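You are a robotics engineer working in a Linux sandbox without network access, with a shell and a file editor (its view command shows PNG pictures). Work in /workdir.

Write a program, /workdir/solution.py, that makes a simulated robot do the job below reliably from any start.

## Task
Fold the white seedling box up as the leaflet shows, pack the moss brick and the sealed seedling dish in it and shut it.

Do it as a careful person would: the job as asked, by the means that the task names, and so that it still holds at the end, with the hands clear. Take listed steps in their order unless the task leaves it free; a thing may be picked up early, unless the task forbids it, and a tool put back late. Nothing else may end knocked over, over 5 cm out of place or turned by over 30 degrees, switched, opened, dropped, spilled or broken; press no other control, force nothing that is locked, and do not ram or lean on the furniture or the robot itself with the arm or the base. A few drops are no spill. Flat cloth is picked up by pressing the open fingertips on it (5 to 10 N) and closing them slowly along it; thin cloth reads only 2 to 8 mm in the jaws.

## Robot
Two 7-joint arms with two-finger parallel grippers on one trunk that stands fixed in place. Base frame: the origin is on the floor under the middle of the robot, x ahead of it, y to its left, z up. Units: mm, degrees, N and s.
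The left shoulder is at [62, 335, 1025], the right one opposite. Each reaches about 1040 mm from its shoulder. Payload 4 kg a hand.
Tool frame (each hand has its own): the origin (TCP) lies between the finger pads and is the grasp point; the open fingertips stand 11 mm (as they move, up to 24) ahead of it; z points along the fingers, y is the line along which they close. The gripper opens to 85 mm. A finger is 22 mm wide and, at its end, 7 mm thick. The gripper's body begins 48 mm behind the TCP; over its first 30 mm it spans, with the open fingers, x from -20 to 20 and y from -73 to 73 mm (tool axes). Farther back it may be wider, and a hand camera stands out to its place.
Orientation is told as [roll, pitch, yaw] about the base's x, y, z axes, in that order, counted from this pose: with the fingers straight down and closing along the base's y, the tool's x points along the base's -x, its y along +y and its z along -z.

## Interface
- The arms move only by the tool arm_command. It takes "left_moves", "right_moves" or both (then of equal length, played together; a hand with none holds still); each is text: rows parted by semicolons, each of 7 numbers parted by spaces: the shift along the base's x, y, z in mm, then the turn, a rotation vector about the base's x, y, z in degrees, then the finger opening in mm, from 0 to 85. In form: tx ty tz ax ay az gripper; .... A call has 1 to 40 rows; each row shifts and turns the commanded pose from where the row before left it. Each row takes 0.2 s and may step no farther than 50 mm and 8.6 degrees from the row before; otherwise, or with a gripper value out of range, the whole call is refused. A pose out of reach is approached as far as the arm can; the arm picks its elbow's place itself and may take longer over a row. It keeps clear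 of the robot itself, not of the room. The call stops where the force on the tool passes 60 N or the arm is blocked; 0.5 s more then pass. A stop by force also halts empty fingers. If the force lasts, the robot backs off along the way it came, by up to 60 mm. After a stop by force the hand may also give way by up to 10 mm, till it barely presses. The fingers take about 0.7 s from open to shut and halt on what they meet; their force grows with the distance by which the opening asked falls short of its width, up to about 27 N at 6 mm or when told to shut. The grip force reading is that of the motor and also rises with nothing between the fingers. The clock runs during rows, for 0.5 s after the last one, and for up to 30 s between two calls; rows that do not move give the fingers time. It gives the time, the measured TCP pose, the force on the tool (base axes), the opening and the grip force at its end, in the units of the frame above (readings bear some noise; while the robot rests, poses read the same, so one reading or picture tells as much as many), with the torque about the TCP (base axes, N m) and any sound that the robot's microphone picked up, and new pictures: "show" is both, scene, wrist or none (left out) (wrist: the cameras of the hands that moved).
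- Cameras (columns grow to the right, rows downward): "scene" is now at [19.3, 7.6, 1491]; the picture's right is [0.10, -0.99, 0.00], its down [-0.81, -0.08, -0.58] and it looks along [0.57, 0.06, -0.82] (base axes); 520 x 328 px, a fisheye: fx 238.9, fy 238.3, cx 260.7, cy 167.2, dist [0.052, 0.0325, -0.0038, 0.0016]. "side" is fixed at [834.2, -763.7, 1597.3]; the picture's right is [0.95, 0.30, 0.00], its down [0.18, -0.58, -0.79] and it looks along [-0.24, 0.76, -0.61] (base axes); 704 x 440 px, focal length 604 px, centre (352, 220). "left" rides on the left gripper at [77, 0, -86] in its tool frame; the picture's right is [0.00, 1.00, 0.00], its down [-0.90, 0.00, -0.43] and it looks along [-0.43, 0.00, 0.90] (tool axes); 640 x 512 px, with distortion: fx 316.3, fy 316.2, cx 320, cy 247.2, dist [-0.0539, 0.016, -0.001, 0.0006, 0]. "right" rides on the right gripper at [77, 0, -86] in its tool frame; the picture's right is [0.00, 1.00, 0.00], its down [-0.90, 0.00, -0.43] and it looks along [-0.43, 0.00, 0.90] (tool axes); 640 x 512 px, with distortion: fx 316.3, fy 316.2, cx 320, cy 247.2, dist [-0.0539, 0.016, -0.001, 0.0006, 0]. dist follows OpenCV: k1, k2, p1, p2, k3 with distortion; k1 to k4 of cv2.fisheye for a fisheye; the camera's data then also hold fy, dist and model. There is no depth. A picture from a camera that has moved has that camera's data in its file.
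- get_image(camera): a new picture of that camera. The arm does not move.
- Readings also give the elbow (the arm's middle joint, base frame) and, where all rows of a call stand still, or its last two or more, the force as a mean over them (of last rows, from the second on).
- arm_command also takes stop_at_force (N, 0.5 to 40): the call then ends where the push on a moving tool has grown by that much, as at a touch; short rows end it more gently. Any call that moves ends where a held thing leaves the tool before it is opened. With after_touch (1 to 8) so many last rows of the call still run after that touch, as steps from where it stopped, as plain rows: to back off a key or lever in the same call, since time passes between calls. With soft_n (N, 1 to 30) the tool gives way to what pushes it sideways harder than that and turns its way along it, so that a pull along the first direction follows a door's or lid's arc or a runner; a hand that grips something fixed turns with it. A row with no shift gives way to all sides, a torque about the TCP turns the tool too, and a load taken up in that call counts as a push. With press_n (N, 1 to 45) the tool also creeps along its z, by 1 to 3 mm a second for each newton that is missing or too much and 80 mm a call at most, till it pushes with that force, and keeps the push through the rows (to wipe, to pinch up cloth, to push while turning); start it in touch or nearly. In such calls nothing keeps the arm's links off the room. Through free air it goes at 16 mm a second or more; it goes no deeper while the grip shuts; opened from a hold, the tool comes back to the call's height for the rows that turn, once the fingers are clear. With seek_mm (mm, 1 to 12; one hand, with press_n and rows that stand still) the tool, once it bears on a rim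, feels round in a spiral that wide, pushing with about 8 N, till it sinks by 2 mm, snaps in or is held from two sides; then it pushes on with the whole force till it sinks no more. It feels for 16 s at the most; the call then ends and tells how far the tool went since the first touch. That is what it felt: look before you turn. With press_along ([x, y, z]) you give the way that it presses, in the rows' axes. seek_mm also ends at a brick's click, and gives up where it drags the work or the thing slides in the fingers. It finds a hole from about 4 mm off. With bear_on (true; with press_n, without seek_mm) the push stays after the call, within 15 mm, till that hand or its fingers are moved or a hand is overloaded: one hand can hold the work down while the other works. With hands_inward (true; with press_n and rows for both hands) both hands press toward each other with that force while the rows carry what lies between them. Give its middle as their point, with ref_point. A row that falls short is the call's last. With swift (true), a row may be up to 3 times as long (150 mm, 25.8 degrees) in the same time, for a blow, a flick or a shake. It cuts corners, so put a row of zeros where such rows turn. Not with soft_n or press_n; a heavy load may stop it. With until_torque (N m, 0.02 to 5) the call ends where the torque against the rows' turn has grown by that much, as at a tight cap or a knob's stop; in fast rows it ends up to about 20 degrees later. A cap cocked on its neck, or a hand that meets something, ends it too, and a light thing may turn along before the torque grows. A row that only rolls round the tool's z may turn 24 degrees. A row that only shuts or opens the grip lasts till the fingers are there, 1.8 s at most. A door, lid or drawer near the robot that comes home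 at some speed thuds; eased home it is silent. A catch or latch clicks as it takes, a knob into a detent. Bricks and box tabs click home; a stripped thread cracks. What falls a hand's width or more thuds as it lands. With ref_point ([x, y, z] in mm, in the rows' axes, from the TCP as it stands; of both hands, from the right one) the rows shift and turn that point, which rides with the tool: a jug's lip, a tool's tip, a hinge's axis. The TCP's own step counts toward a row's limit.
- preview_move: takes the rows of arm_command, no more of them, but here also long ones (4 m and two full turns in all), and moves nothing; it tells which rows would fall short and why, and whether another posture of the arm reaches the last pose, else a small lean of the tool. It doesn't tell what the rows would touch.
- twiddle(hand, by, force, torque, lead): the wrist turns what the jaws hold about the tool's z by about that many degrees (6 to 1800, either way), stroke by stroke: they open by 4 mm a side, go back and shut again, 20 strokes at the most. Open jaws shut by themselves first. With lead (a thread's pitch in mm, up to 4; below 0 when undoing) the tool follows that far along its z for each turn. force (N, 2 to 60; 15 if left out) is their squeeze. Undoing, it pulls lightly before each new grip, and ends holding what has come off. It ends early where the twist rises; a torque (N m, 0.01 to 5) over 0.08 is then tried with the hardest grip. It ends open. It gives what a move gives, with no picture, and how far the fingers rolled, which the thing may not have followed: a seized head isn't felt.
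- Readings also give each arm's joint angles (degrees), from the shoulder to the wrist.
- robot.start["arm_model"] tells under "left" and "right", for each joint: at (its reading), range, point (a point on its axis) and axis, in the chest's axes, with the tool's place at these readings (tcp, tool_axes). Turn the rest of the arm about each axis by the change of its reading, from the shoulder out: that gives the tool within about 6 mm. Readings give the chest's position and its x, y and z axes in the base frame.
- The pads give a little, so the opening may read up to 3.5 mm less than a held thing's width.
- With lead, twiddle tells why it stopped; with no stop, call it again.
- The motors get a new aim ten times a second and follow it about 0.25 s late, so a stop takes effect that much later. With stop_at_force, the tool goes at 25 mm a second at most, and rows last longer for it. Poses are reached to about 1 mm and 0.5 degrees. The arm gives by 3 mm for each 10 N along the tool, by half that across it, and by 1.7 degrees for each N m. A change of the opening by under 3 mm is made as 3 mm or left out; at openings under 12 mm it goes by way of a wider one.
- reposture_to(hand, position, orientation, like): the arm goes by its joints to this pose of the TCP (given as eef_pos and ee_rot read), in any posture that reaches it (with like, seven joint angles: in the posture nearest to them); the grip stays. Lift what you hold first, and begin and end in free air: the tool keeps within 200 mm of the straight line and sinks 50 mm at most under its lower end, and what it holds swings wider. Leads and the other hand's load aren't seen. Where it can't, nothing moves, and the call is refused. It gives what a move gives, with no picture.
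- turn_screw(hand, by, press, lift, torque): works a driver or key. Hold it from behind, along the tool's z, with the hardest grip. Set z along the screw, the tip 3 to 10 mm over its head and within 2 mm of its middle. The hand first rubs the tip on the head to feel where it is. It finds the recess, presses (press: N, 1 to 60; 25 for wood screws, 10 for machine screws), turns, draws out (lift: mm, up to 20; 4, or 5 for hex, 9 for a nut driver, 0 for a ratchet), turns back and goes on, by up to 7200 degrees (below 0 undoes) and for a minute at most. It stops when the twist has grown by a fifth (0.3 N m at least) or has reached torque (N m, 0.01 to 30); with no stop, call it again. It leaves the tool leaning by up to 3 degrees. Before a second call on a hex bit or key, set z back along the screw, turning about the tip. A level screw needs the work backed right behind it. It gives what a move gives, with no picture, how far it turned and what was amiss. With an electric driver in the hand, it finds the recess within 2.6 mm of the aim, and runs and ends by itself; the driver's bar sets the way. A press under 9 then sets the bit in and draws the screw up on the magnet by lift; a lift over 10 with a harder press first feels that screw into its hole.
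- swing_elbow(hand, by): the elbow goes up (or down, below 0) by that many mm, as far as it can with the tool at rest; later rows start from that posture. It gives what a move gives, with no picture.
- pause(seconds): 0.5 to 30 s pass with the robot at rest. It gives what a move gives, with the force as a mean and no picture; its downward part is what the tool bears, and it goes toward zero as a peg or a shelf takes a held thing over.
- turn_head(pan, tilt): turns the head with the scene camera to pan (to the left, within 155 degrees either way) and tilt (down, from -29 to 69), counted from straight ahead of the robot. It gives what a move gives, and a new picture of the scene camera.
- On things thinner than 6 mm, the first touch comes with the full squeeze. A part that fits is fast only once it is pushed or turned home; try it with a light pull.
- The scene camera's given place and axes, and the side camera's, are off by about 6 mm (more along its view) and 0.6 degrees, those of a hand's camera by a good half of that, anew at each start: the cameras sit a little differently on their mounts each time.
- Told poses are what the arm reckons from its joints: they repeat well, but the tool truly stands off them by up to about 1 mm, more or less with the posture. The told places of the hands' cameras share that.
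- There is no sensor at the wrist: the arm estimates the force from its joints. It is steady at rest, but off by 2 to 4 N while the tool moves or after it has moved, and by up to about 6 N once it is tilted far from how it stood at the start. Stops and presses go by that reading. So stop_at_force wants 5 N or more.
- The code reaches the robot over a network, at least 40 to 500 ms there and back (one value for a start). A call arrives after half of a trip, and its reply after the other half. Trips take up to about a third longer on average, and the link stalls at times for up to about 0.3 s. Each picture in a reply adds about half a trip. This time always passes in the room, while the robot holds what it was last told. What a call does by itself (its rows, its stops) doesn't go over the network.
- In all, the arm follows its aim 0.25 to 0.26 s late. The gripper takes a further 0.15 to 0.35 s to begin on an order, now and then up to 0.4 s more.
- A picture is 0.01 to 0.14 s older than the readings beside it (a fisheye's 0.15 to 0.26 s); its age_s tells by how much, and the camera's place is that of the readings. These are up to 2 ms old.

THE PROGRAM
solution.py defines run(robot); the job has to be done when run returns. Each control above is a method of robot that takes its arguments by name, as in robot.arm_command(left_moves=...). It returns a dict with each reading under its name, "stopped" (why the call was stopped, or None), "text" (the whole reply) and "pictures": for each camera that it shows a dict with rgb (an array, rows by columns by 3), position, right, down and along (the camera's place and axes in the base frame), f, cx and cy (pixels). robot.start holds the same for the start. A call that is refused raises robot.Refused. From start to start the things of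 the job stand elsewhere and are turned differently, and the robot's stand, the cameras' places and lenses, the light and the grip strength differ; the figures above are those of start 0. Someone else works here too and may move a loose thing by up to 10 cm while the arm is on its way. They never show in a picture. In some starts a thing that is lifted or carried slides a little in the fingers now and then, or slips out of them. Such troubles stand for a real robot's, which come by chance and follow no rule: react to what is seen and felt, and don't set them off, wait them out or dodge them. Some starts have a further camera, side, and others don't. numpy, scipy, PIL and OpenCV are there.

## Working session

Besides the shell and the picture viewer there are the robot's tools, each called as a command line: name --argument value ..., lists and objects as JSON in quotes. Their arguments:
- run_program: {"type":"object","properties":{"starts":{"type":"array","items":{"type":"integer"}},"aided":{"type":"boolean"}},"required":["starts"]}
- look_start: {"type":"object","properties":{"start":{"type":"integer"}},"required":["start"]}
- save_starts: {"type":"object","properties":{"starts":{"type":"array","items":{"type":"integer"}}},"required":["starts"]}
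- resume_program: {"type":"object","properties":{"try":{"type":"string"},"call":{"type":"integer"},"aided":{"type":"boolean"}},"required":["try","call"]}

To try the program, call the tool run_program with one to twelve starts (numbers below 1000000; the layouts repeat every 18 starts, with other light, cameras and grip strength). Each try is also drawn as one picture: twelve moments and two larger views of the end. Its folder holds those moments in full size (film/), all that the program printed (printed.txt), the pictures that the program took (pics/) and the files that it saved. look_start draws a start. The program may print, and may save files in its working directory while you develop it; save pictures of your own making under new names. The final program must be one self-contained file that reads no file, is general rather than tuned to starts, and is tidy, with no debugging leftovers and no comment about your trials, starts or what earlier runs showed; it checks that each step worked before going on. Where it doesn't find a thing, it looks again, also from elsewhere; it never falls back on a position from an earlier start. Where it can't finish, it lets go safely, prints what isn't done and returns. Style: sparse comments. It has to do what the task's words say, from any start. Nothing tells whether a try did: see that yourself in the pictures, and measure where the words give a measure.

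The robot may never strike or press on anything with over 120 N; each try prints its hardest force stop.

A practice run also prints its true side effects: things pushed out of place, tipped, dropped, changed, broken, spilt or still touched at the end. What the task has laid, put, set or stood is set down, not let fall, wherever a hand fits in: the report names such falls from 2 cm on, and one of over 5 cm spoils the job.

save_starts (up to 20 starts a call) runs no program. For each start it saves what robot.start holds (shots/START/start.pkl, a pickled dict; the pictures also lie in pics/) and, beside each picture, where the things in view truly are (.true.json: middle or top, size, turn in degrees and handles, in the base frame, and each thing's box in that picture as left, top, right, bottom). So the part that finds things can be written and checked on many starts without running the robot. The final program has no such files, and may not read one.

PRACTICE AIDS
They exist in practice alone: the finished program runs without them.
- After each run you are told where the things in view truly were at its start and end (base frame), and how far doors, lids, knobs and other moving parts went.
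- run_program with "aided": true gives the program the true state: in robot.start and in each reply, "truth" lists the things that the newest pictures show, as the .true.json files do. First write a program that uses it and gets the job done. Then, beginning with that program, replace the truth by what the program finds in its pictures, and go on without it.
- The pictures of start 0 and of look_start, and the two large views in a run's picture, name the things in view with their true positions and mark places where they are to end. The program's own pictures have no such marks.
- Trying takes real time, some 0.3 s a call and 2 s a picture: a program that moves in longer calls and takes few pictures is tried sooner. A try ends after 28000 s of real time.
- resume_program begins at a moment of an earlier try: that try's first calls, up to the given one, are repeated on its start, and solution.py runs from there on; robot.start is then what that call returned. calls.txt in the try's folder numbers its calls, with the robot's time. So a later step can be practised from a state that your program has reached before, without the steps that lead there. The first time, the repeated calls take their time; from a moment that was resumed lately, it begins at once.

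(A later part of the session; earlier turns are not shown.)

```bash
cd /workdir; cat src/d_vision.py src/d_wbench.py
```

```text
# ---------------------------------------------------------------- pictures

CELL = 4
MAP_X, MAP_Y = np.meshgrid(np.arange(100, 1040, CELL), np.arange(-760, 760, CELL), indexing='ij')
MAP = np.dstack([MAP_X, MAP_Y, np.full(MAP_X.shape, TABLE)])


def blur(image, sigma):
    return cv2.GaussianBlur(image, (0, 0), sigma)


def sample(image, pixels):
    flat = np.float32(pixels).reshape(-1, 2)
    grid = np.pad(flat, ((0, -len(flat) % 1000 or 1000), (0, 0))).reshape(-1, 1000, 2)
    values = cv2.remap(image, grid, None, cv2.INTER_LINEAR, borderMode=cv2.BORDER_REPLICATE)
    return values.reshape(-1, *image.shape[2:])[:len(flat)].reshape(*pixels.shape[:-1], *image.shape[2:])


def steps(white, sigma):
    """The direction and relative height of the steps up in an image."""
    smooth = np.log(blur(white, sigma))
    return np.dstack(np.gradient(smooth)[::-1]) * np.float32(2.5 * sigma)


class View:
    """A picture and its camera. `spheres` (x, y, z, radius) stand for the arms, which hide what is behind them."""

    def __init__(self, name, picture, spheres, mount=np.zeros(6)):
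        self.name, self.picture = name, picture
        self.rgb = picture['rgb'].astype(np.float32)
        self.white = np.maximum(self.rgb @ np.float32([-0.3, 0.4, 0.9]), 0) + 15
        self.remount(mount)
        self.spheres = spheres[np.linalg.norm(spheres[:, :3] - self.eye, axis=1) > spheres[:, 3] + 5]
        self.slopes = {}

    def remount(self, mount):
        """Correct the told camera by a shift and a turn in its own axes."""
        told = np.array([self.picture[key] for key in ('right', 'down', 'along')])
        self.eye, self.axes = self.picture['position'] + mount[:3] @ told, turned(mount[3:]) @ told

    def pixels(self, points):
        c, k = self.picture, self.picture['dist']
        x, y, z = np.moveaxis((points - self.eye) @ self.axes.T, -1, 0)
        if c['model'] == 'fisheye':
            r = np.hypot(x, y) + 1e-9
            t = np.arctan2(r, z)
            scale = t * np.polyval([*k[3::-1], 1], t * t) / r
            a, b = x * scale, y * scale
        else:
            x, y = x / np.maximum(z, 1), y / np.maximum(z, 1)
            r2 = np.minimum(x * x + y * y, 4)
            scale = np.polyval([k[4], k[1], k[0], 1], r2) + 2 * k[2] * y + 2 * k[3] * x
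            a, b = x * scale + k[3] * r2, y * scale + k[2] * r2
        return np.stack([c['cx'] + c['f'] * a, c['cy'] + c['fy'] * b], -1)

    def inside(self, pixels):
        return np.all((pixels > 5) & (pixels < np.array(self.white.shape[::-1]) - 6), -1)

    def shows(self, points):
        ray, centres = points - self.eye, self.spheres[:, :3] - self.eye
        length = np.linalg.norm(ray, axis=-1, keepdims=True)
        along = (ray / length) @ centres.T
        foot = np.clip(along, 0, length)
        gap = (centres ** 2).sum(1) - 2 * foot * along + foot ** 2
        return self.inside(self.pixels(points)) & np.all(gap > self.spheres[:, 3] ** 2, -1)

    def scale(self, point):
        """Pixels to a millimetre at this point."""
        return self.picture['f'] / np.linalg.norm(point - self.eye, axis=-1)

    def support(self, pixels, outward, sigma):
        """From 0 to 1: how clearly the picture turns darker there in this direction."""
        sigma = max(1, round(sigma))
        if sigma not in self.slopes:
            self.slopes[sigma] = steps(self.white, sigma)
        slope = sample(self.slopes[sigma], pixels)
        across = -(slope * outward).sum(-1)
        along = np.abs(slope[..., 0] * outward[..., 1] - slope[..., 1] * outward[..., 0])
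        return np.tanh(np.maximum(across - along, 0) / 0.25) * self.inside(pixels)

    def edge_near(self, pixels, outward, reach):
        """The nearest step from white to darker along each direction, and whether there is one."""
        offsets = np.arange(-reach - 2, reach + 2.1, 0.5)
        along = outward[:, None, None, ::-1] * [1, -1] * np.array([-2, -1, 0, 1, 2])[:, None]
        line = sample(self.white, (pixels[:, None] + offsets[:, None] * outward[:, None])[:, :, None] + along).mean(2)
        drop = -ndimage.gaussian_filter1d(line, 1.6, order=1, mode='nearest') * 6 / line.max(1, keepdims=True)
        peak = (drop >= np.roll(drop, 1, 1)) & (drop >= np.roll(drop, -1, 1)) & (np.abs(offsets) <= reach)
        merit = np.where(peak, np.minimum(drop, 0.3) * (1 - 0.5 * np.abs(offsets) / reach), 0)
        rows, best = np.arange(len(pixels)), merit.argmax(1).clip(1, len(offsets) - 2)
        before, top, after = (drop[rows, best + d] for d in (-1, 0, 1))
        shift = offsets[best] + 0.25 * (before - after) / np.minimum(before - 2 * top + after, -1e-6)
        return pixels + shift[:, None] * outward, merit[rows, best] > 0.045


# ---------------------------------------------------------------- fitting the box

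Edges = namedtuple('Edges', 'panel local points pixels outward')


def card_along(frames, eye, points):
    """For each point and panel, where the ray to the point meets the panel: 1 is at the point."""
    R, t = frames
    start, way = np.einsum('kji,kj->ki', R, eye - t), np.einsum('kji,nj->nki', R, points - eye)
    share = -start[:, 2] / np.where(way[..., 2] == 0, 1e-9, way[..., 2])
    hit = start + share[..., None] * way
    hit[..., 2] = 1
    return np.where((np.einsum('nki,kei->nke', hit, HALF_PLANES) < 0.7).all(2) & (share > 0), share, np.inf)


def edges_in(view, box, names=NAMES):
    """The edge points of these panels at which the picture should turn from white to darker."""
    R, t = frames = box.frames()
    chosen = np.isin(EDGE_PANEL, [NAMES.index(name) for name in names])
    k, local, normal, across = (column[chosen] for column in (EDGE_PANEL, EDGE_POINT, EDGE_NORMAL, EDGE_ACROSS))
    face = np.sign(((view.eye - t) * R[:, :, 2]).sum(1))
    fold = across >= 0
    local = local + CARD / 2 * (face[k, None] * Z + 0.7 * fold[:, None] * normal)
    points, out = np.einsum('nij,nj->ni', R[k], local) + t[k], np.einsum('nij,nj->ni', R[k], normal)
    sight, scale = unit(view.eye - points), view.scale(points)
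    tangent = np.cross(out, R[k, :, 2])
    beyond = np.cross(tangent, sight)
    beyond = unit(beyond * np.sign((beyond * out).sum(1, keepdims=True) + 1e-9))

    own = np.arange(len(NAMES)) == k[:, None]
    hidden = (~own & (card_along(frames, view.eye, points) < 1 - 3 * scale[:, None] / view.picture['f'])).any(1)
    alone = np.isinf(card_along(frames, view.eye, points + 3 * beyond)).all(1)
    cut_shows = ~fold & (CARD * (sight * out).sum(1) * scale > 0.9)
    convex = (face[k] < 0) & ((R[k, :, 2] * R[across, :, 2]).sum(1) < 0.6)
    shaded = (face[across] < 0) & (R[k, 2, 2] < R[across, 2, 2] - 0.6)
    usable = np.where(fold, convex & (alone | shaded), alone | cut_shows | (across == -2))
    usable &= ~hidden & view.shows(points) & (np.linalg.norm(np.cross(tangent, sight), axis=1) > 0.4)

    pixels = view.pixels(points)
    run = unit(view.pixels(points + tangent) - pixels + 1e-9)
    outward = run[:, ::-1] * [1, -1]
    outward *= np.sign(((view.pixels(points + beyond) - pixels) * outward).sum(1, keepdims=True))
    return Edges(*(column[usable] for column in (k, local, points, pixels, outward)))


def middle(box):
    return np.r_[box.place[:2], TABLE] + spin(box.place[2]) @ (150 * Y if box.tipped else 0 * Y)


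def search_place(views, box, reach=14):
    """The place nearby at which the box's edges are best seen."""
    line, centre = np.arange(-reach, reach + 1, 2), middle(box)
    shifts = np.stack(np.meshgrid(line, line, [0]), -1).reshape(-1, 3)
    turns = np.arange(-reach / 2, reach / 2 + 0.1, 1)
    merit = -((shifts ** 2).sum(1) + 4 * turns[:, None] ** 2) / 100
    for view in views:
        edges = edges_in(view, box)
        points, outward = edges.points[::2], edges.outward[::2]
        for row, turn in zip(merit, turns):
            moved = (points - centre) @ spin(turn).T + centre + shifts[:, None]
            row += view.support(view.pixels(moved), outward, 1.4 * view.scale(centre)).sum(1)
    i, j = np.unravel_index(merit.argmax(), merit.shape)
    origin = centre + shifts[j] + spin(turns[i]) @ (np.r_[box.place[:2], TABLE] - centre)
    return box.but([*origin[:2], box.place[2] + turns[i]])


def search_angle(views, box, name, low, high):
    """The angle of one fold at which the panels that it swings are best seen."""
    names = family(name)
    if name == 'back' and box.tipped:
        names = [other for other in NAMES if other not in names]
    angles = np.arange(max(low, 0), high + 1, 1 if name in ('back', 'lid') else 2.5)
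    merit = -np.minimum(np.abs(angles - box.angle[name]) / 15, 1.5)
    for i, angle in enumerate(angles):
        for view in views:
            edges = edges_in(view, box.but(angle={name: angle}), names)
            merit[i] += (view.support(edges.pixels, edges.outward, 1.4 * view.scale(middle(box))) - 0.35).sum()
    return box.but(angle={name: angles[merit.argmax()]})


def least_squares(residuals, x):
    """A few robust Gauss-Newton steps. `residuals` gives the misses of measurements and of priors."""
    for _ in range(4):
        misses, priors = residuals(x)
        now = np.r_[misses, priors]
        J = np.array([(np.concatenate(residuals(x + 0.01 * d)) - now) / 0.01 for d in np.eye(len(x))]).T
        weight = np.r_[1 / (1 + misses ** 2), np.ones(len(priors))]
        x = x - np.linalg.solve(J.T @ (J * weight[:, None]), J.T @ (weight * now))
    return x


def refine(views, box, mounts=None, reaches=(4, 2.5)):
    """Fit the place and the folds to the edges found nearby; with `mounts`, the cameras' mounts instead of the folds."""
    hinges = [] if mounts else HINGES
    first = np.r_[box.place, [box.angle[name] for name in hinges]]
    slack = np.r_[10, 10, 5, [0.3 if box.angle[name] < 6 else 2 for name in hinges]]
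    x = first
    if mounts:
        x = np.r_[first, np.ravel(list(mounts.values())), np.zeros(3 * len(views))]
        first = np.r_[first, np.zeros(len(x) - 3)]
        slack = np.r_[slack, np.ravel([MOUNT_SLACK[name] for name in mounts]), np.full(3 * len(views), 0.15)]

    def unpack(x):
        if mounts:
            mounts.update(zip(mounts, x[3:].reshape(-1, 3)[:2 * len(mounts)].reshape(-1, 6)))
            for view, sway in zip(views, x[-3 * len(views):].reshape(-1, 3)):
                view.remount(mounts[view.name] + np.r_[sway, 0, 0, 0])
        return box.but(x[:3], zip(hinges, x[3:]))

    def residuals(x):
        R, t = unpack(x).frames()
        misses = [((view.pixels(np.einsum('nij,nj->ni', R[e.panel], e.local) + t[e.panel]) - seen) * e.outward).sum(1)[found]
                  / max(1, 0.8 * view.scale(middle(box))) for view, e, seen, found in matches]
        return np.concatenate(misses), (x - first) / slack

    for reach in reaches:
        matches, now = [], unpack(x)
        for view in views:
            edges = edges_in(view, now)
            matches.append((view, edges, *view.edge_near(edges.pixels, edges.outward, max(2, reach * view.scale(middle(box))))))
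        x = least_squares(residuals, x)
    return unpack(x)


MOUNT_SLACK = {'scene': [2, 2, 3, 0.2, 0.2, 0.2], **dict.fromkeys(SIDE, [1, 1, 1.5, 0.1, 0.1, 0.1])}


def evidence(views, box):
    """For each panel, how many of its edge points should show, and how many do."""
    due, seen = np.zeros((2, len(NAMES)))
    for view in views:
        edges = edges_in(view, box)
        found = view.edge_near(edges.pixels, edges.outward, max(1.5, 1.5 * view.scale(middle(box))))[1]
        due += np.bincount(edges.panel, minlength=len(NAMES))
        seen += np.bincount(edges.panel[found], minlength=len(NAMES))
    return due, seen


def confirmed(views, box, share=0.6):
    due, seen = evidence(views, box)
    return seen.sum() > share * due.sum() + 10


def search_map(view, box):
    """The place anywhere on the table at which the box's outline is best seen, and how well."""
    slope = steps(sample(view.white, view.pixels(MAP)), 1.3)[..., ::-1] * np.float32(view.shows(MAP))[..., None]
    size = np.linalg.norm(slope, axis=2, keepdims=True) + 1e-6
    slope *= np.tanh(size / 0.2) / size
    unhidden, best, half = copy.copy(view), (-np.inf,), 80
    unhidden.spheres = view.spheres[:0]
    for yaw in range(-180, 180, 3):
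        edges = edges_in(unhidden, box.but([*box.place[:2], yaw]))
        ray = edges.points - view.eye
        feet = view.eye + ray * (TABLE - view.eye[2]) / ray[:, 2:]
        outward = unit(np.stack([((view.pixels(feet + d) - edges.pixels) * edges.outward).sum(1) for d in (X, Y)], 1))
        cells = np.round((feet[:, :2] - box.place[:2]) / CELL).astype(int).clip(-half, half) + half
        kernel = np.zeros((2 * half + 1, 2 * half + 1, 2), np.float32)
        np.add.at(kernel, tuple(cells.T), -outward / len(feet))
        merit = sum(cv2.filter2D(slope[..., k], -1, kernel[..., k], borderType=cv2.BORDER_CONSTANT) for k in (0, 1))
        i = np.unravel_index(merit.argmax(), merit.shape)
        best = max(best, (merit[i], MAP_X[i], MAP_Y[i], yaw))
    return box.but(best[1:]), best[0]


# ---------------------------------------------------------------- the table and what is on it

def item_contrasts(item, mean, u, v):
    """How far each part of the item's top differs, as it should, from its neighbour. 1 is clearly."""
    if item is BRICK:
        band = mean((np.abs(u) < 22) & (np.abs(v) < 24))
        for s in (-1, 1):
            beside = mean((np.abs(u) < 22) & (np.abs(s * v - 29) < 5))
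            end = mean((np.abs(s * u - 30) < 7.5) & (np.abs(v) < 24))
            around = mean((np.abs(s * u - 36) < 13) & (np.abs(v) < 35) & ((s * u > 37.5) | (np.abs(v) > 24)))
            yield from ((band - beside) @ [3, 0, 0], (band - end) @ [3, 0, 0], (end - around) @ [0, 4, 1])
    else:
        r, sector = np.hypot(u, v), (np.degrees(np.arctan2(v, u)) // 45) % 8
        for k in range(8):
            change = mean((sector == k) & (r > 13) & (r < 25)) - mean((sector == k) & (r > 26) & (r < 36))
            yield change @ [5, 1.5, 0] + np.abs(change[..., 2])


def item_merits(view, item, grid, cell, yaws):
    """Mean and least contrast for each yaw and cell; nan where the view does not show it."""
    shown = np.float32(view.shows(grid))[..., None]
    tint = np.log(sample(view.rgb, view.pixels(grid)) + 8) @ np.float32([[-1, 0, 0.3], [1, 1, 0.5], [0, -1, 0.2]])
    layers = np.dstack([tint * shown, shown])
    x, y = np.meshgrid(*[np.arange(-56, 57, cell)] * 2, indexing='ij')

    def mean(mask):
        sums = cv2.filter2D(layers, -1, np.float32(mask / mask.sum()), borderType=cv2.BORDER_CONSTANT)
        return np.where(sums[..., 3:] > 0.6, sums[..., :3] / np.maximum(sums[..., 3:], 0.6), np.nan)

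    contrasts = np.array([list(item_contrasts(item, mean, c * x + s * y, c * y - s * x)) for c, s in map(cs, yaws)])
    contrasts = 1.5 * np.tanh(contrasts / 1.5)
    return contrasts.mean(1), contrasts.min(1)


def search_item(views, item, centre, reach, cell, yaws=range(0, 180, 12), floor=0, avoid=()):
    """Place, yaw and least contrast of what looks most like the item within `reach` of `centre`."""
    yaws = yaws if item is BRICK else [0]
    line = np.arange(-((reach + 56) // cell), (reach + 56) // cell + 1) * cell
    height = TABLE + floor + ITEM_HEIGHT - (0 if item is BRICK else 3)
    grid = np.dstack([*np.meshgrid(centre[0] + line, centre[1] + line, indexing='ij'), np.full((len(line),) * 2, height)])
    merits = np.array([item_merits(view, item, grid, cell, yaws) for view in views])
    mean, least = np.nansum(merits, 0) / (np.isfinite(merits).sum(0) + 0.5 * (len(views) > 1) + 1e-6)
    away = np.linalg.norm(grid[..., :2] - centre[:2], axis=2)
    merit = np.where(away <= reach, mean + 0.5 * least - away / 2000, -np.inf)
    for spot in avoid:
        merit[:, np.linalg.norm(grid[..., :2] - spot[:2], axis=2) < 35] = -np.inf
    k, i, j = np.unravel_index(merit.argmax(), merit.shape)
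    return np.array([*grid[i, j, :2], yaws[k]]), least[k, i, j]


def item_gap(xy, spots):
    """How far these points are from the nearest of the items."""
    gap = np.full(xy.shape[:-1], 999.0)
    for item, spot in spots.items():
        local = np.abs((xy - spot[:2]) @ spin(spot[2])[:2, :2])
        core, radius = (np.array([item.length, item.width]) / 2 - 4, 4) if item is BRICK else (0, item.width / 2)
        gap = np.minimum(gap, np.linalg.norm(np.maximum(local - core, 0), axis=-1) - radius)
    return gap


def to_cells(xy):
    return (xy - MAP[0, 0, :2]) / CELL


def footprint(box):
    mask = np.zeros(MAP_X.shape, np.uint8)
    for panel, R, t in zip(PANELS.values(), *box.frames()):
        corners = np.array(panel.corners) @ R[:2, :2].T + t[:2]
        cv2.fillConvexPoly(mask, np.int32(to_cells(corners)[:, ::-1].round()), 1)
    return mask > 0


def best_run(values):
    """Start and end of the stretch with the greatest sum."""
    total = np.r_[0, np.cumsum(values)]
    end = (total - np.minimum.accumulate(total)).argmax()
    return total[:end + 1].argmin(), end


class Bench:
    """The table's edges and what stands on it. Its bare top is where views from different places agree."""

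    def __init__(self, views, box, spots):
        shown = np.float32([view.shows(MAP) for view in views])
        logs = np.array([np.log(sample(blur(view.rgb, 1), view.pixels(MAP)) + 10) for view in views])
        agreement = self.agreement(logs.mean(3), shown)
        card = ndimage.binary_dilation(footprint(box), iterations=2)
        self.normals, self.offsets = self.rectangle(np.where(card, 0, agreement - 0.35))
        outside = MAP[..., :2] @ self.normals.T - self.offsets
        bands = [(np.abs(outside[..., k] - 60) < 40) & (np.delete(outside, k, 2).max(2) < 0) & ~card for k in range(4)]
        brinks = self.normals[:, 0] < [0.3 if np.sum(agreement[band] - 0.14) <= 0 else -0.3 for band in bands]
        for k in np.flatnonzero(brinks):
            self.sharpen(k, logs, shown * ~card)
        outside = MAP[..., :2] @ self.normals.T - self.offsets
        bare = (agreement > 0.6) & (outside.max(2) < 0) & ~card
        tints = np.diff(logs, axis=3)
        odd = [np.linalg.norm(tint - np.median(tint[bare & (seen > 0)], 0), axis=2) > 0.12 for tint, seen in zip(tints, shown)]
        odd = ((odd * shown).sum(0) > 0.65 * shown.sum(0)) & (agreement < 0.7) & (outside.max(2) < -4)
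        raised = ndimage.binary_opening((agreement < 0.2) & (outside.max(2) < -20), np.ones((5, 5)))
        things = ndimage.binary_opening((odd | raised) & ~card, np.ones((3, 3))) & (item_gap(MAP[..., :2], spots) > 16)
        self.room = np.float32(CELL * ndimage.distance_transform_edt(~things & (outside[..., ~brinks] < 0).all(2)))

    def sharpen(self, k, logs, shown):
        """Move one edge onto the line nearby at which all views change colour."""
        normal, along = self.normals[k].copy(), self.normals[(k + 1) % 4]
        ends = -self.offsets[(k + 3) % 4], self.offsets[(k + 1) % 4]
        centre = normal * self.offsets[k] + along * np.mean(ends)
        run = np.arange(ends[0], ends[1], CELL) - np.mean(ends)
        shifts, best = np.arange(-35, 36, 2), -np.inf
        for turn in np.arange(-4, 4.1, 0.5):
            n, t = spin(turn)[:2, :2] @ normal, spin(turn)[:2, :2] @ along
            cells = to_cells(centre + shifts[:, None, None] * n + run[:, None] * t)[..., ::-1]
            change = np.array([sample(log, cells + 0.7 * n[::-1]) - sample(log, cells - 0.7 * n[::-1]) for log in logs])
            weight = np.array([sample(seen, cells) for seen in shown])
            merit = (np.minimum(np.linalg.norm(change, axis=3), 0.25) * weight).sum((0, 2)) / (weight.sum((0, 2)) + 1)
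            if merit.max() > best:
                best, self.normals[k], self.offsets[k] = merit.max(), n, centre @ n + shifts[merit.argmax()]

    @staticmethod
    def agreement(greys, shown):
        slopes = np.array([np.dstack(np.gradient(blur(grey, 0.7) - blur(grey, 2))) for grey in greys])
        power = (slopes ** 2).sum(3)
        slopes *= (shown / np.sqrt(power + 0.3 * np.array([blur(p, 1.5) for p in power]) + 1e-8))[..., None]
        own = (slopes ** 2).sum((0, 3))
        return blur((slopes.sum(0) ** 2).sum(2) - own, 1.5) / (blur(own * np.maximum(shown.sum(0) - 1, 0), 1.5) + 0.5)

    @staticmethod
    def rectangle(merit):
        best = (-np.inf,)
        for angle in range(0, 90, 2):
            axes = spin(angle)[:2, :2].T
            bins = np.round(MAP[..., :2] @ axes.T / CELL).astype(int).reshape(-1, 2)
            low = bins.min(0)
            turned_map = np.zeros(bins.max(0) - low + 1)
            np.add.at(turned_map, tuple((bins - low).T), merit.ravel())
            peak = np.unravel_index(blur(turned_map, 12).argmax(), turned_map.shape)
            across = (max(0, peak[1] - 20), peak[1] + 20)
            for _ in range(3):
                along = best_run(turned_map[:, slice(*across)].sum(1))
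                across = best_run(turned_map[slice(*along)].sum(0))
            start, end = (np.array([along, across]).T + low - 0.5) * CELL
            total = turned_map[slice(*along), slice(*across)].sum()
            if total > best[0]:
                best = total, np.vstack([axes, -axes]), np.r_[end, -start]
        return best[1:]

    def inset(self, xy):
        """How far these points are inside the table's edges."""
        return (self.offsets - xy @ self.normals.T).min(-1)

    def clearance(self, xy):
        """How far these points are from the other things on the table."""
        return sample(self.room, to_cells(xy)[..., ::-1])
```

```bash
cd /workdir; cat src/d_xeyes.py src/e_plan.py src/f_zpack.py
```

```text
# ---------------------------------------------------------------- keeping track

CALIBRATION_TOUR = (-70, 420), (20, 320), (110, 320)  # the camera's azimuth and distance
SHORT_TOUR = (-20, 340), (110, 340)


def shifted_by(before, after):
    """The farthest that a corner of the tray has gone."""
    return np.linalg.norm(middle(after) - middle(before)) + 1.9 * abs(wrap(after.place[2] - before.place[2]))


class Eyes:
    """Knows where the box and the items are."""

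    def __init__(self, arms):
        self.arms, self.robot = arms, arms.robot
        self.mounts = {name: np.zeros(6) for name in MOUNT_SLACK}
        self.box, self.bench = Box((500, 0, -90)), None
        self.spots, self.packed = {}, set()

    def view(self, name):
        picture = self.robot.get_image(camera=name)['pictures'][name]
        return View(name, picture, self.arms.spheres(), self.mounts[name])

    def head_views(self):
        """With the hands out of the way: ahead, then to either side."""
        self.arms.park(*SIDE)
        for pan in (0, -40, 40):
            picture = self.robot.turn_head(pan=pan, tilt=55)['pictures']['scene']
            yield View('scene', picture, self.arms.spheres(), self.mounts['scene'])

    def spot_box(self):
        ways = (False, True) if self.box.angle['back'] > 15 and self.box.angle['lid'] < 60 else (False,)
        for view in self.head_views():
            box, merit = max((search_map(view, Box(self.box.place, self.box.angle, tipped)) for tipped in ways),
                             key=lambda found: found[1])
            if merit > 0.4:
                return view, box
        raise Trouble('the box is not to be seen')

    def tour(self, target, stops):
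        views = []
        for h in SIDE:
            for azimuth, distance in stops:
                self.arms.travel({h: self.arms.viewpoint(h, target, SIDE[h] * azimuth, distance)}, 200)
                views.append(self.view(h))
            self.arms.park(h)
        return views

    def survey(self):
        """Find the flat blank, calibrate the cameras on it, and map the table."""
        head, box = self.spot_box()
        views = [head, *self.tour(middle(box) + spin(box.place[2]) @ (40 * Y), CALIBRATION_TOUR)]
        mounts = dict(self.mounts)
        box = refine(views, search_place(views[1:], box, 24), mounts, (14, 14, 8, 4, 2))
        if not all(confirmed([view], box, 0.7) for view in views):
            raise Trouble('the box has been moved')
        self.box, self.mounts, self.spots = box, mounts, {}
        for item, seen_in in ((BRICK, views[:1]), (DISH, views)):
            self.spots[item] = search_item(seen_in, item, np.array([550, -100]), 600, 4, avoid=self.spots.values())[0]
        self.bench = Bench(views, box, self.spots)

    def fit(self, views, box, ranges):
        box = search_place(views, box)
        for name, (low, high) in ranges.items():
            box = search_angle(views, box, name, low, high)
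        box = refine(views, box)
        if not confirmed(views, box):
            raise Trouble('the box is not as expected')
        self.box = box

    def look(self, hands, expected):
        """Measure the box anew. `expected` has the angles that some folds should have by now."""
        ranges = {name: (min(angle, self.box.angle[name]) - 12, angle + 12) for name, angle in expected.items()}
        self.box = self.box.but(angle=expected)
        self.fit([self.view(h) for h in hands], self.box, ranges)

    def relocate(self):
        _, box = self.spot_box()
        self.fit(self.tour(middle(box), SHORT_TOUR), box, dict.fromkeys(HINGES, (0, 105)))

    def loose(self):
        return {item: spot for item, spot in self.spots.items() if item not in self.packed}

    def search(self, views, item, reach, cell):
        spot, others = self.spots[item], [spot for other, spot in self.spots.items() if other is not item]
        floor = CARD * (self.box.outside_tray(spot[:2]) < 0)
        spot, _ = search_item(views, item, spot, reach, cell, floor=floor, avoid=others)
        return search_item(views, item, spot, 2 * cell, 1.5, spot[2] + np.arange(-8, 9, 2), floor)

    def find(self, item, h):
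        """Measure an item from the hand above it. If it is gone, look for it from several places."""
        spot, contrast = self.search([self.view(h)], item, 24, 3)
        if contrast > 0.25:
            self.spots[item] = spot
            return spot
        views = [next(self.head_views()), *self.tour(np.r_[self.spots[item][:2], TABLE], SHORT_TOUR)]
        for reach in (170, 600):
            spot, contrast = self.search(views, item, reach, 4)
            if contrast > 0.1:
                self.spots[item] = spot
                break
        raise Trouble('the %s was not where it had been' % item.name)


# ---------------------------------------------------------------- where on the table to work

# For each step, the farthest poses of hands a and b: u, v, z, azimuth, lean toward u, lean toward v.
REACH = {
    'sides': [((135, 0, 60, 0, 0, 0), (-35, 0, 7, 180, -22, 0)), ((60, 0, 30, 0, 20, 0), (-35, 0, 90, 180, -22, 0)),
              ((125, -97, 18, 0, 10, 0), (-40, 0, 7, 180, -25, 0)), ((60, 90, 10, 0, 10, 0), (-40, 0, 7, 180, -25, 0))],
    'front': [((0, -150, 0, 90, 0, 0), (0, 5, 90, 90, 0, 30)), ((0, -175, 15, 90, 0, -20), (0, 5, 7, 90, 0, 30)),
              ((0, -60, 60, 90, 0, -20), (0, 5, 7, 90, 0, 30))],
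    'roll': [((110, 10, 25, 0, 15, 0), (-74, 64, 90, 90, 0, 12)), ((25, -160, 30, 0, 8, -18), (-40, 64, 35, 90, 0, 12)),
             ((25, -35, 40, 0, 8, 15), (-40, 64, 35, 90, 0, 12)), ((45, -61, 17, 0, 22, 0), (-40, -60, 44, 90, -20, 0))],
    'back': [((0, -80, 30, 90, 0, -20), (0, 103, 90, 90, 0, 36)), ((0, 96, 133, 90, 0, -20), (0, 103, 7, 90, 0, 36))],
    'wings': [((125, 180, 60, 0, 0, 0), (-35, 180, 90, 180, -25, 0)), ((60, 180, 10, 0, 10, 0), (-35, 180, 7, 180, -25, 0))],
    'flap': [((32, 155, 7, 0, 30, 0), (-18, 275, 60, 90, 0, 0)), ((32, 155, 90, 0, 30, 0), (-18, 230, 20, 90, 0, 12))],
    'shut': [((86, -40, 26, 270, 0, -25), (-45, 220, 130, 90, 0, 6)), ((86, -35, 26, 270, 0, -25), (-45, -20, 120, 90, 0, 6)),
             ((35, -50, 120, 270, 10, -10), (0, 67, 32, 90, 0, 12)), ((20, -50, 42, 270, 0, 0), (0, 67, 32, 90, 0, 12))],
}
BOTH_WAYS = 'sides', 'wings'

# The steps of a stage; then, on the +u side, points that need the table, that like it, and that need room.
Stage = namedtuple('Stage', 'steps props rests sweep')
TRAY = Stage(('sides', 'front', 'roll'), [(65, -60), (65, 60), (20, -110)], [(135, 0), (0, -155), (60, -110)],
             [(150, 0), (138, 97), (138, -97), (0, -185)])
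LID_FOLDS = Stage(('back', 'wings', 'flap'), [(46, 0), (50, 75), (50, 190)], [(122, 180), (0, 268)],
                  [(142, 180), (18, 325), (0, -95)])
CLOSING = Stage(('shut',), [(75, -50), (65, 55)], [(86, -66), (86, 66)], [(118, -45), (50, 100), (85, 150), (60, 210)])


def laid_out(places, points):
    """The table positions of points given in the frames of these places."""
    (c, s), (u, v) = cs(places[:, 2:]), np.array(points, float).T
    return np.stack([places[:, :1] + c * u - s * v, places[:, 1:2] + s * u + c * v], -1)


def mirrored(points):
    return [(s * u, v) for u, v in points for s in (-1, 1)]


class Grasp:
    """Where the two fingertips go that slide the box: on the blank's middle, the tray's floor or the lid."""

    def __init__(self, box):
        self.flat = box.height() < 20
        self.centre = (0, 54 if self.flat else 180 * box.tipped)
        self.apart, self.R = (55, tool(35, 19)) if self.flat else (46, tool(0, 19))

    def stroke(self, start, goal, shares):
        """The places of the box, and of the line between the fingertips, on the way."""
        first, last = laid_out(np.array([start, goal]), [self.centre])[:, 0]
        turn = goal[2] - start[2]
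        centres = np.c_[first + np.outer(shares, last - first), start[2] + turn * shares]
        places = np.c_[laid_out(centres, [np.negative(self.centre)])[:, 0], centres[:, 2]]
        return places, np.c_[centres[:, :2], -90 + turn * (shares - 0.5)] if self.flat else centres


class Planner:
    def __init__(self, arms, eyes):
        self.arms, self.eyes = arms, eyes

    def effort(self, pairs, a, places):
        """How hard these poses are for the two arms at each place."""
        w, worst = Frame((0, 0, 0), a), 0
        turns = Rotation.from_rotvec(np.outer(places[:, 2], Z), degrees=True).as_matrix()
        for pair in pairs:
            strain, limbs = 0, []
            for h, spec in zip((w.a, w.b), pair):
                p, R, _ = w(*spec[:3], tool(*spec[3:]))
                p, R = turns @ p + places * [1, 1, 0], turns @ R
                wrist, elbow, _, _ = self.arms.linkage[h].posture(p, R)
                strain = strain + self.arms.linkage[h].strain(p, R)
                limbs.append(np.concatenate([np.linspace((p + 2 * wrist) / 3, wrist, 2), np.linspace(wrist, elbow, 5)[1:4]]))
            gap = np.linalg.norm(limbs[0][:, None] - limbs[1], axis=-1).min((0, 1))
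            worst = np.maximum(worst, strain + excess(-gap, -150, 35))
        return worst

    def role(self, step):
        """The hand that had better be `a` in this step."""
        return min(SIDE, key=lambda a: self.effort(REACH[step], a, self.eyes.box.place[None])[0])

    def outline(self):
        """Points along the low edges of the box, in its own frame."""
        points = self.eyes.box.but((0, 0, 0)).edges()[::4]
        return points[points[:, 2] < TABLE + 30, :2]

    def crowding(self, places, points):
        xy = laid_out(places, points)
        gap = np.minimum(self.eyes.bench.clearance(xy), item_gap(xy, self.eyes.loose()) + 4)
        return excess(-gap.min(1), -24, 16) + excess(-gap, -5, 3).sum(1)

    def overhang(self, places, points, margin, scale):
        return excess(-self.eyes.bench.inset(laid_out(places, points)).min(1), -margin, scale)

    def cost(self, stage, places):
        cost = self.overhang(places, mirrored(stage.props), 22, 18)
        cost += np.minimum(self.overhang(places, mirrored(stage.rests), 15, 50), 0.5)
        held = cost < max(6, cost.min() + 1)
        cost[~held] += 1000
        cost[held] += self.crowding(places[held], np.vstack([mirrored(stage.sweep), self.outline()]))
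        for step in stage.steps:
            efforts = [self.effort(REACH[step], a, places[held]) for a in SIDE]
            cost[held] += np.max(efforts, 0) if step in BOTH_WAYS else np.min(efforts, 0)
        return cost

    def strokes(self, grasp, start, goal):
        """The way in strokes of at most 65 degrees, and its worst moment."""
        count = int(abs(goal[2] - start[2]) // 65) + 1
        stops = grasp.stroke(start, goal, np.linspace(0, 1, count + 1))[0]
        ways = [grasp.stroke(*ends, np.linspace(0, 1, 12)) for ends in zip(stops, stops[1:])]
        places, lines = np.concatenate(ways, 1)
        tips = (grasp.apart, 0, 0, *tool_angles(grasp.R)), (-grasp.apart, 0, 0, 180 - tool_angles(grasp.R)[0], -19, 0)
        crowding = self.crowding(places, self.outline())
        trouble = (np.maximum(crowding - crowding[0], 0) + self.overhang(lines, mirrored([(grasp.apart, 0)]), 18, 10)
                   + self.overhang(places, [(0, 50)], 50, 20) + 0.5 * self.effort([tips], 'right', lines))
        return list(stops[1:]), trouble.max()

    def plan(self, stage, slack):
        """The places to slide the box to, one after the other; none if it lies well enough."""
        start, grasp = self.eyes.box.place, Grasp(self.eyes.box)
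        grid = np.mgrid[280:620:10, -340:340:10, -140:-30:5].reshape(3, -1).T.astype(float)
        cost = self.cost(stage, grid)
        now = self.cost(stage, start[None])[0]
        cost += np.hypot(*(grid - start)[:, :2].T) / 600 + np.abs(wrap(grid[:, 2] - start[2])) / 200
        best = (now - slack, [])
        for k in np.argsort(cost)[:400:8]:
            turn = wrap(grid[k, 2] - start[2])
            for goal in [np.r_[grid[k, :2], start[2] + t] for t in (turn, turn - 360 * np.sign(turn)) if abs(t) < 250]:
                if cost[k] < best[0]:
                    way, trouble = self.strokes(grasp, start, goal)
                    best = min(best, (cost[k] + trouble + 0.1 * len(way), way), key=lambda option: option[0])
        return best[1]


# ---------------------------------------------------------------- packing

THINGS_HEIGHT = 110
LOW, OVER_WALL = 24, 52  # heights at which an item is carried


class Packer:
    def __init__(self, arms, eyes):
        self.arms, self.eyes = arms, eyes

    @staticmethod
    def grasp(item, xy, azimuth, lean, rise=0):
        """The pose with the ends of the pads on the item, whose foot is `rise` over the table."""
        R = spin(azimuth) @ tool(0, lean)
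        pads = np.array([xy[0], xy[1], TABLE + rise + 11 + abs(lean) / 12])
        return Pose(pads - (finger_reach(item.width) - 6) * R[:, 2], R, item.width + 22)

    def slot(self, item):
        return laid_out(self.eyes.box.place[None], [(item.slot, 2)])[0, 0]

    def fits(self, item, spot):
        """Whether the item lies where the lid's wings and flap pass it."""
        rim = np.array([cs(t) for t in range(0, 360, 45)]) * item.width / 2
        if item is BRICK:
            rim = mirrored([(item.length / 2, s * item.width / 2) for s in (-1, 1)])
        box = self.eyes.box
        local = (laid_out(spot[None], rim)[0] - box.place[:2]) @ spin(box.place[2])[:2, :2]
        return np.all(np.abs(local - [0, 2]) < [77, 50])

    def crowding(self, item, spheres):
        """How near these spheres come to the other things, the other item and the card."""
        xy, radius = spheres[:, :2], spheres[:, 3]
        low = spheres[:, 2] - radius - TABLE
        others = {other: spot for other, spot in self.eyes.spots.items() if other is not item}
        gap = np.minimum(np.maximum(self.eyes.bench.clearance(xy) - radius, low - THINGS_HEIGHT),
                         np.maximum(item_gap(xy, others) - radius, low - ITEM_HEIGHT) + 4)
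        card = self.eyes.box.edges()[::3]
        to_card = np.linalg.norm(spheres[:, None, :3] - card, axis=2).min(1) - radius
        return excess(-min(gap.min(), to_card.min() + 4), -6, 10)

    def choose(self, item):
        """The hand, its azimuths at the item and in the tray, and its lean."""
        spot, yaw, options = self.eyes.spots[item], self.eyes.box.place[2], []

        def cost(h, xy, azimuth, lean):
            p, R, _ = pose = self.grasp(item, xy, azimuth, lean)
            return self.arms.linkage[h].strain(np.array([p, p + 90 * Z]), R).max() + self.crowding(item, hand_spheres(pose))

        for h in SIDE:
            for lean in (0, 10, -10, 20, -20, 30, -30):
                placing, there = min((cost(h, self.slot(item), azimuth, lean), azimuth) for azimuth in (yaw, yaw + 180))
                for here in spot[2] + np.arange(0, 360, 180 if item is BRICK else 20):
                    total = placing + cost(h, spot, here, lean) + (lean / 30) ** 2 + abs(wrap(there - here)) / 900
                    options.append((total, h, here, there, lean))
        return min(options)[1:]

    def route(self, item, h, here, there, lean):
        """A low way to the slot, round the lid and the other things."""
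        box, start, goal = self.eyes.box, self.eyes.spots[item][:2], self.slot(item)
        rolls = [self.arms.linkage[h].posture(*self.grasp(item, xy, azimuth, lean)[:2])[3]
                 for xy, azimuth in ((start, here), (goal, there))]
        turn = SIDE[h] * (rolls[1] - rolls[0])
        turn += wrap(there - here - turn)
        shares, options = np.linspace(0, 1, 21), []
        for via in [(start + goal) / 2, *laid_out(box.place[None], mirrored([(170, 0), (220, 80), (150, -130), (60, -160)]))[0]]:
            lengths = np.cumsum([0, np.linalg.norm(via - start), np.linalg.norm(goal - via)])
            way = np.transpose([np.interp(shares * lengths[2], lengths, axis) for axis in zip(start, via, goal)])
            rises = np.clip(OVER_WALL + 55 - box.outside_tray(way), LOW, OVER_WALL)
            path = [self.grasp(item, xy, here + turn * share, lean, rise) for xy, share, rise in zip(way, shares, rises)]
            cost = max(self.crowding(item, hand_spheres(pose)) + self.arms.linkage[h].strain(pose.p, pose.R) for pose in path)
            cost += excess(-self.eyes.bench.clearance(way).min(), -45, 10) + excess(-self.eyes.bench.inset(way).min(), 0, 40)
            options.append((cost + lengths[2] / 500, path))
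        return min(options, key=lambda option: option[0])[1]

    def take(self, item, h, pose):
        arms = self.arms
        arms.free(h, pose._replace(p=pose.p + 90 * Z), pose._replace(p=pose.p + 25 * Z))
        if arms.move(h, pose, stop_at_force=10):
            raise Trouble('a finger has come down on something')
        arms.grip(h, item.width - 7)
        self.note('grip', h)
        if abs(arms.width(h) - item.width + 1) > 4:
            raise Trouble('the %s is not in the hand' % item.name)

    def carry(self, h, path, **options):
        g = self.arms.aim[h].g
        return self.arms.move(h, *[pose._replace(g=g) for pose in path], step=25, carrying=True, **options)

    def set_down(self, item, h, pose):
        self.carry(h, [pose._replace(p=pose.p - 2 * Z)], stop_at_force=6)
        self.note('down', h)
        self.arms.grip(h, item.width + 12)
        self.arms.free(h, self.arms.shifted(h, 100 * Z))

    def pack(self, item):
        arms, eyes = self.arms, self.eyes
        h, here, there, lean = self.choose(item)
        print('  ', h, here, there, lean)
        arms.park(Frame((0, 0, 0), h).b)
        arms.travel({h: self.grasp(item, eyes.spots[item], here, lean, 90)}, 170)
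        arms.mind_elbow(h)
        spot = eyes.find(item, h)
        if item is BRICK:
            here += wrap(spot[2] - here, 180)
        origin = self.grasp(item, spot, here, lean, CARD * (eyes.box.outside_tray(spot[:2]) < 0))
        path = self.route(item, h, here, there, lean)
        self.take(item, h, origin)
        try:
            self.carry(h, path)
            eyes.look([h], {})
        except Trouble:
            if arms.width(h) > item.width - 5:
                nearest = np.argmin([np.linalg.norm(pose.p - arms.aim[h].p) for pose in path])
                self.carry(h, path[nearest::-1])
                self.set_down(item, h, origin)
            else:
                eyes.spots[item][:2] = arms.tip(h)[:2]
            raise
        there += wrap(eyes.box.place[2] - there, 180)
        self.carry(h, [self.grasp(item, self.slot(item), there, lean, OVER_WALL)] * 2)
        self.note('over', h)
        eyes.spots[item] = np.r_[self.slot(item), there]
        self.set_down(item, h, self.grasp(item, self.slot(item), there, lean))
        if self.fits(item, eyes.find(item, h)):
            eyes.packed.add(item)
```

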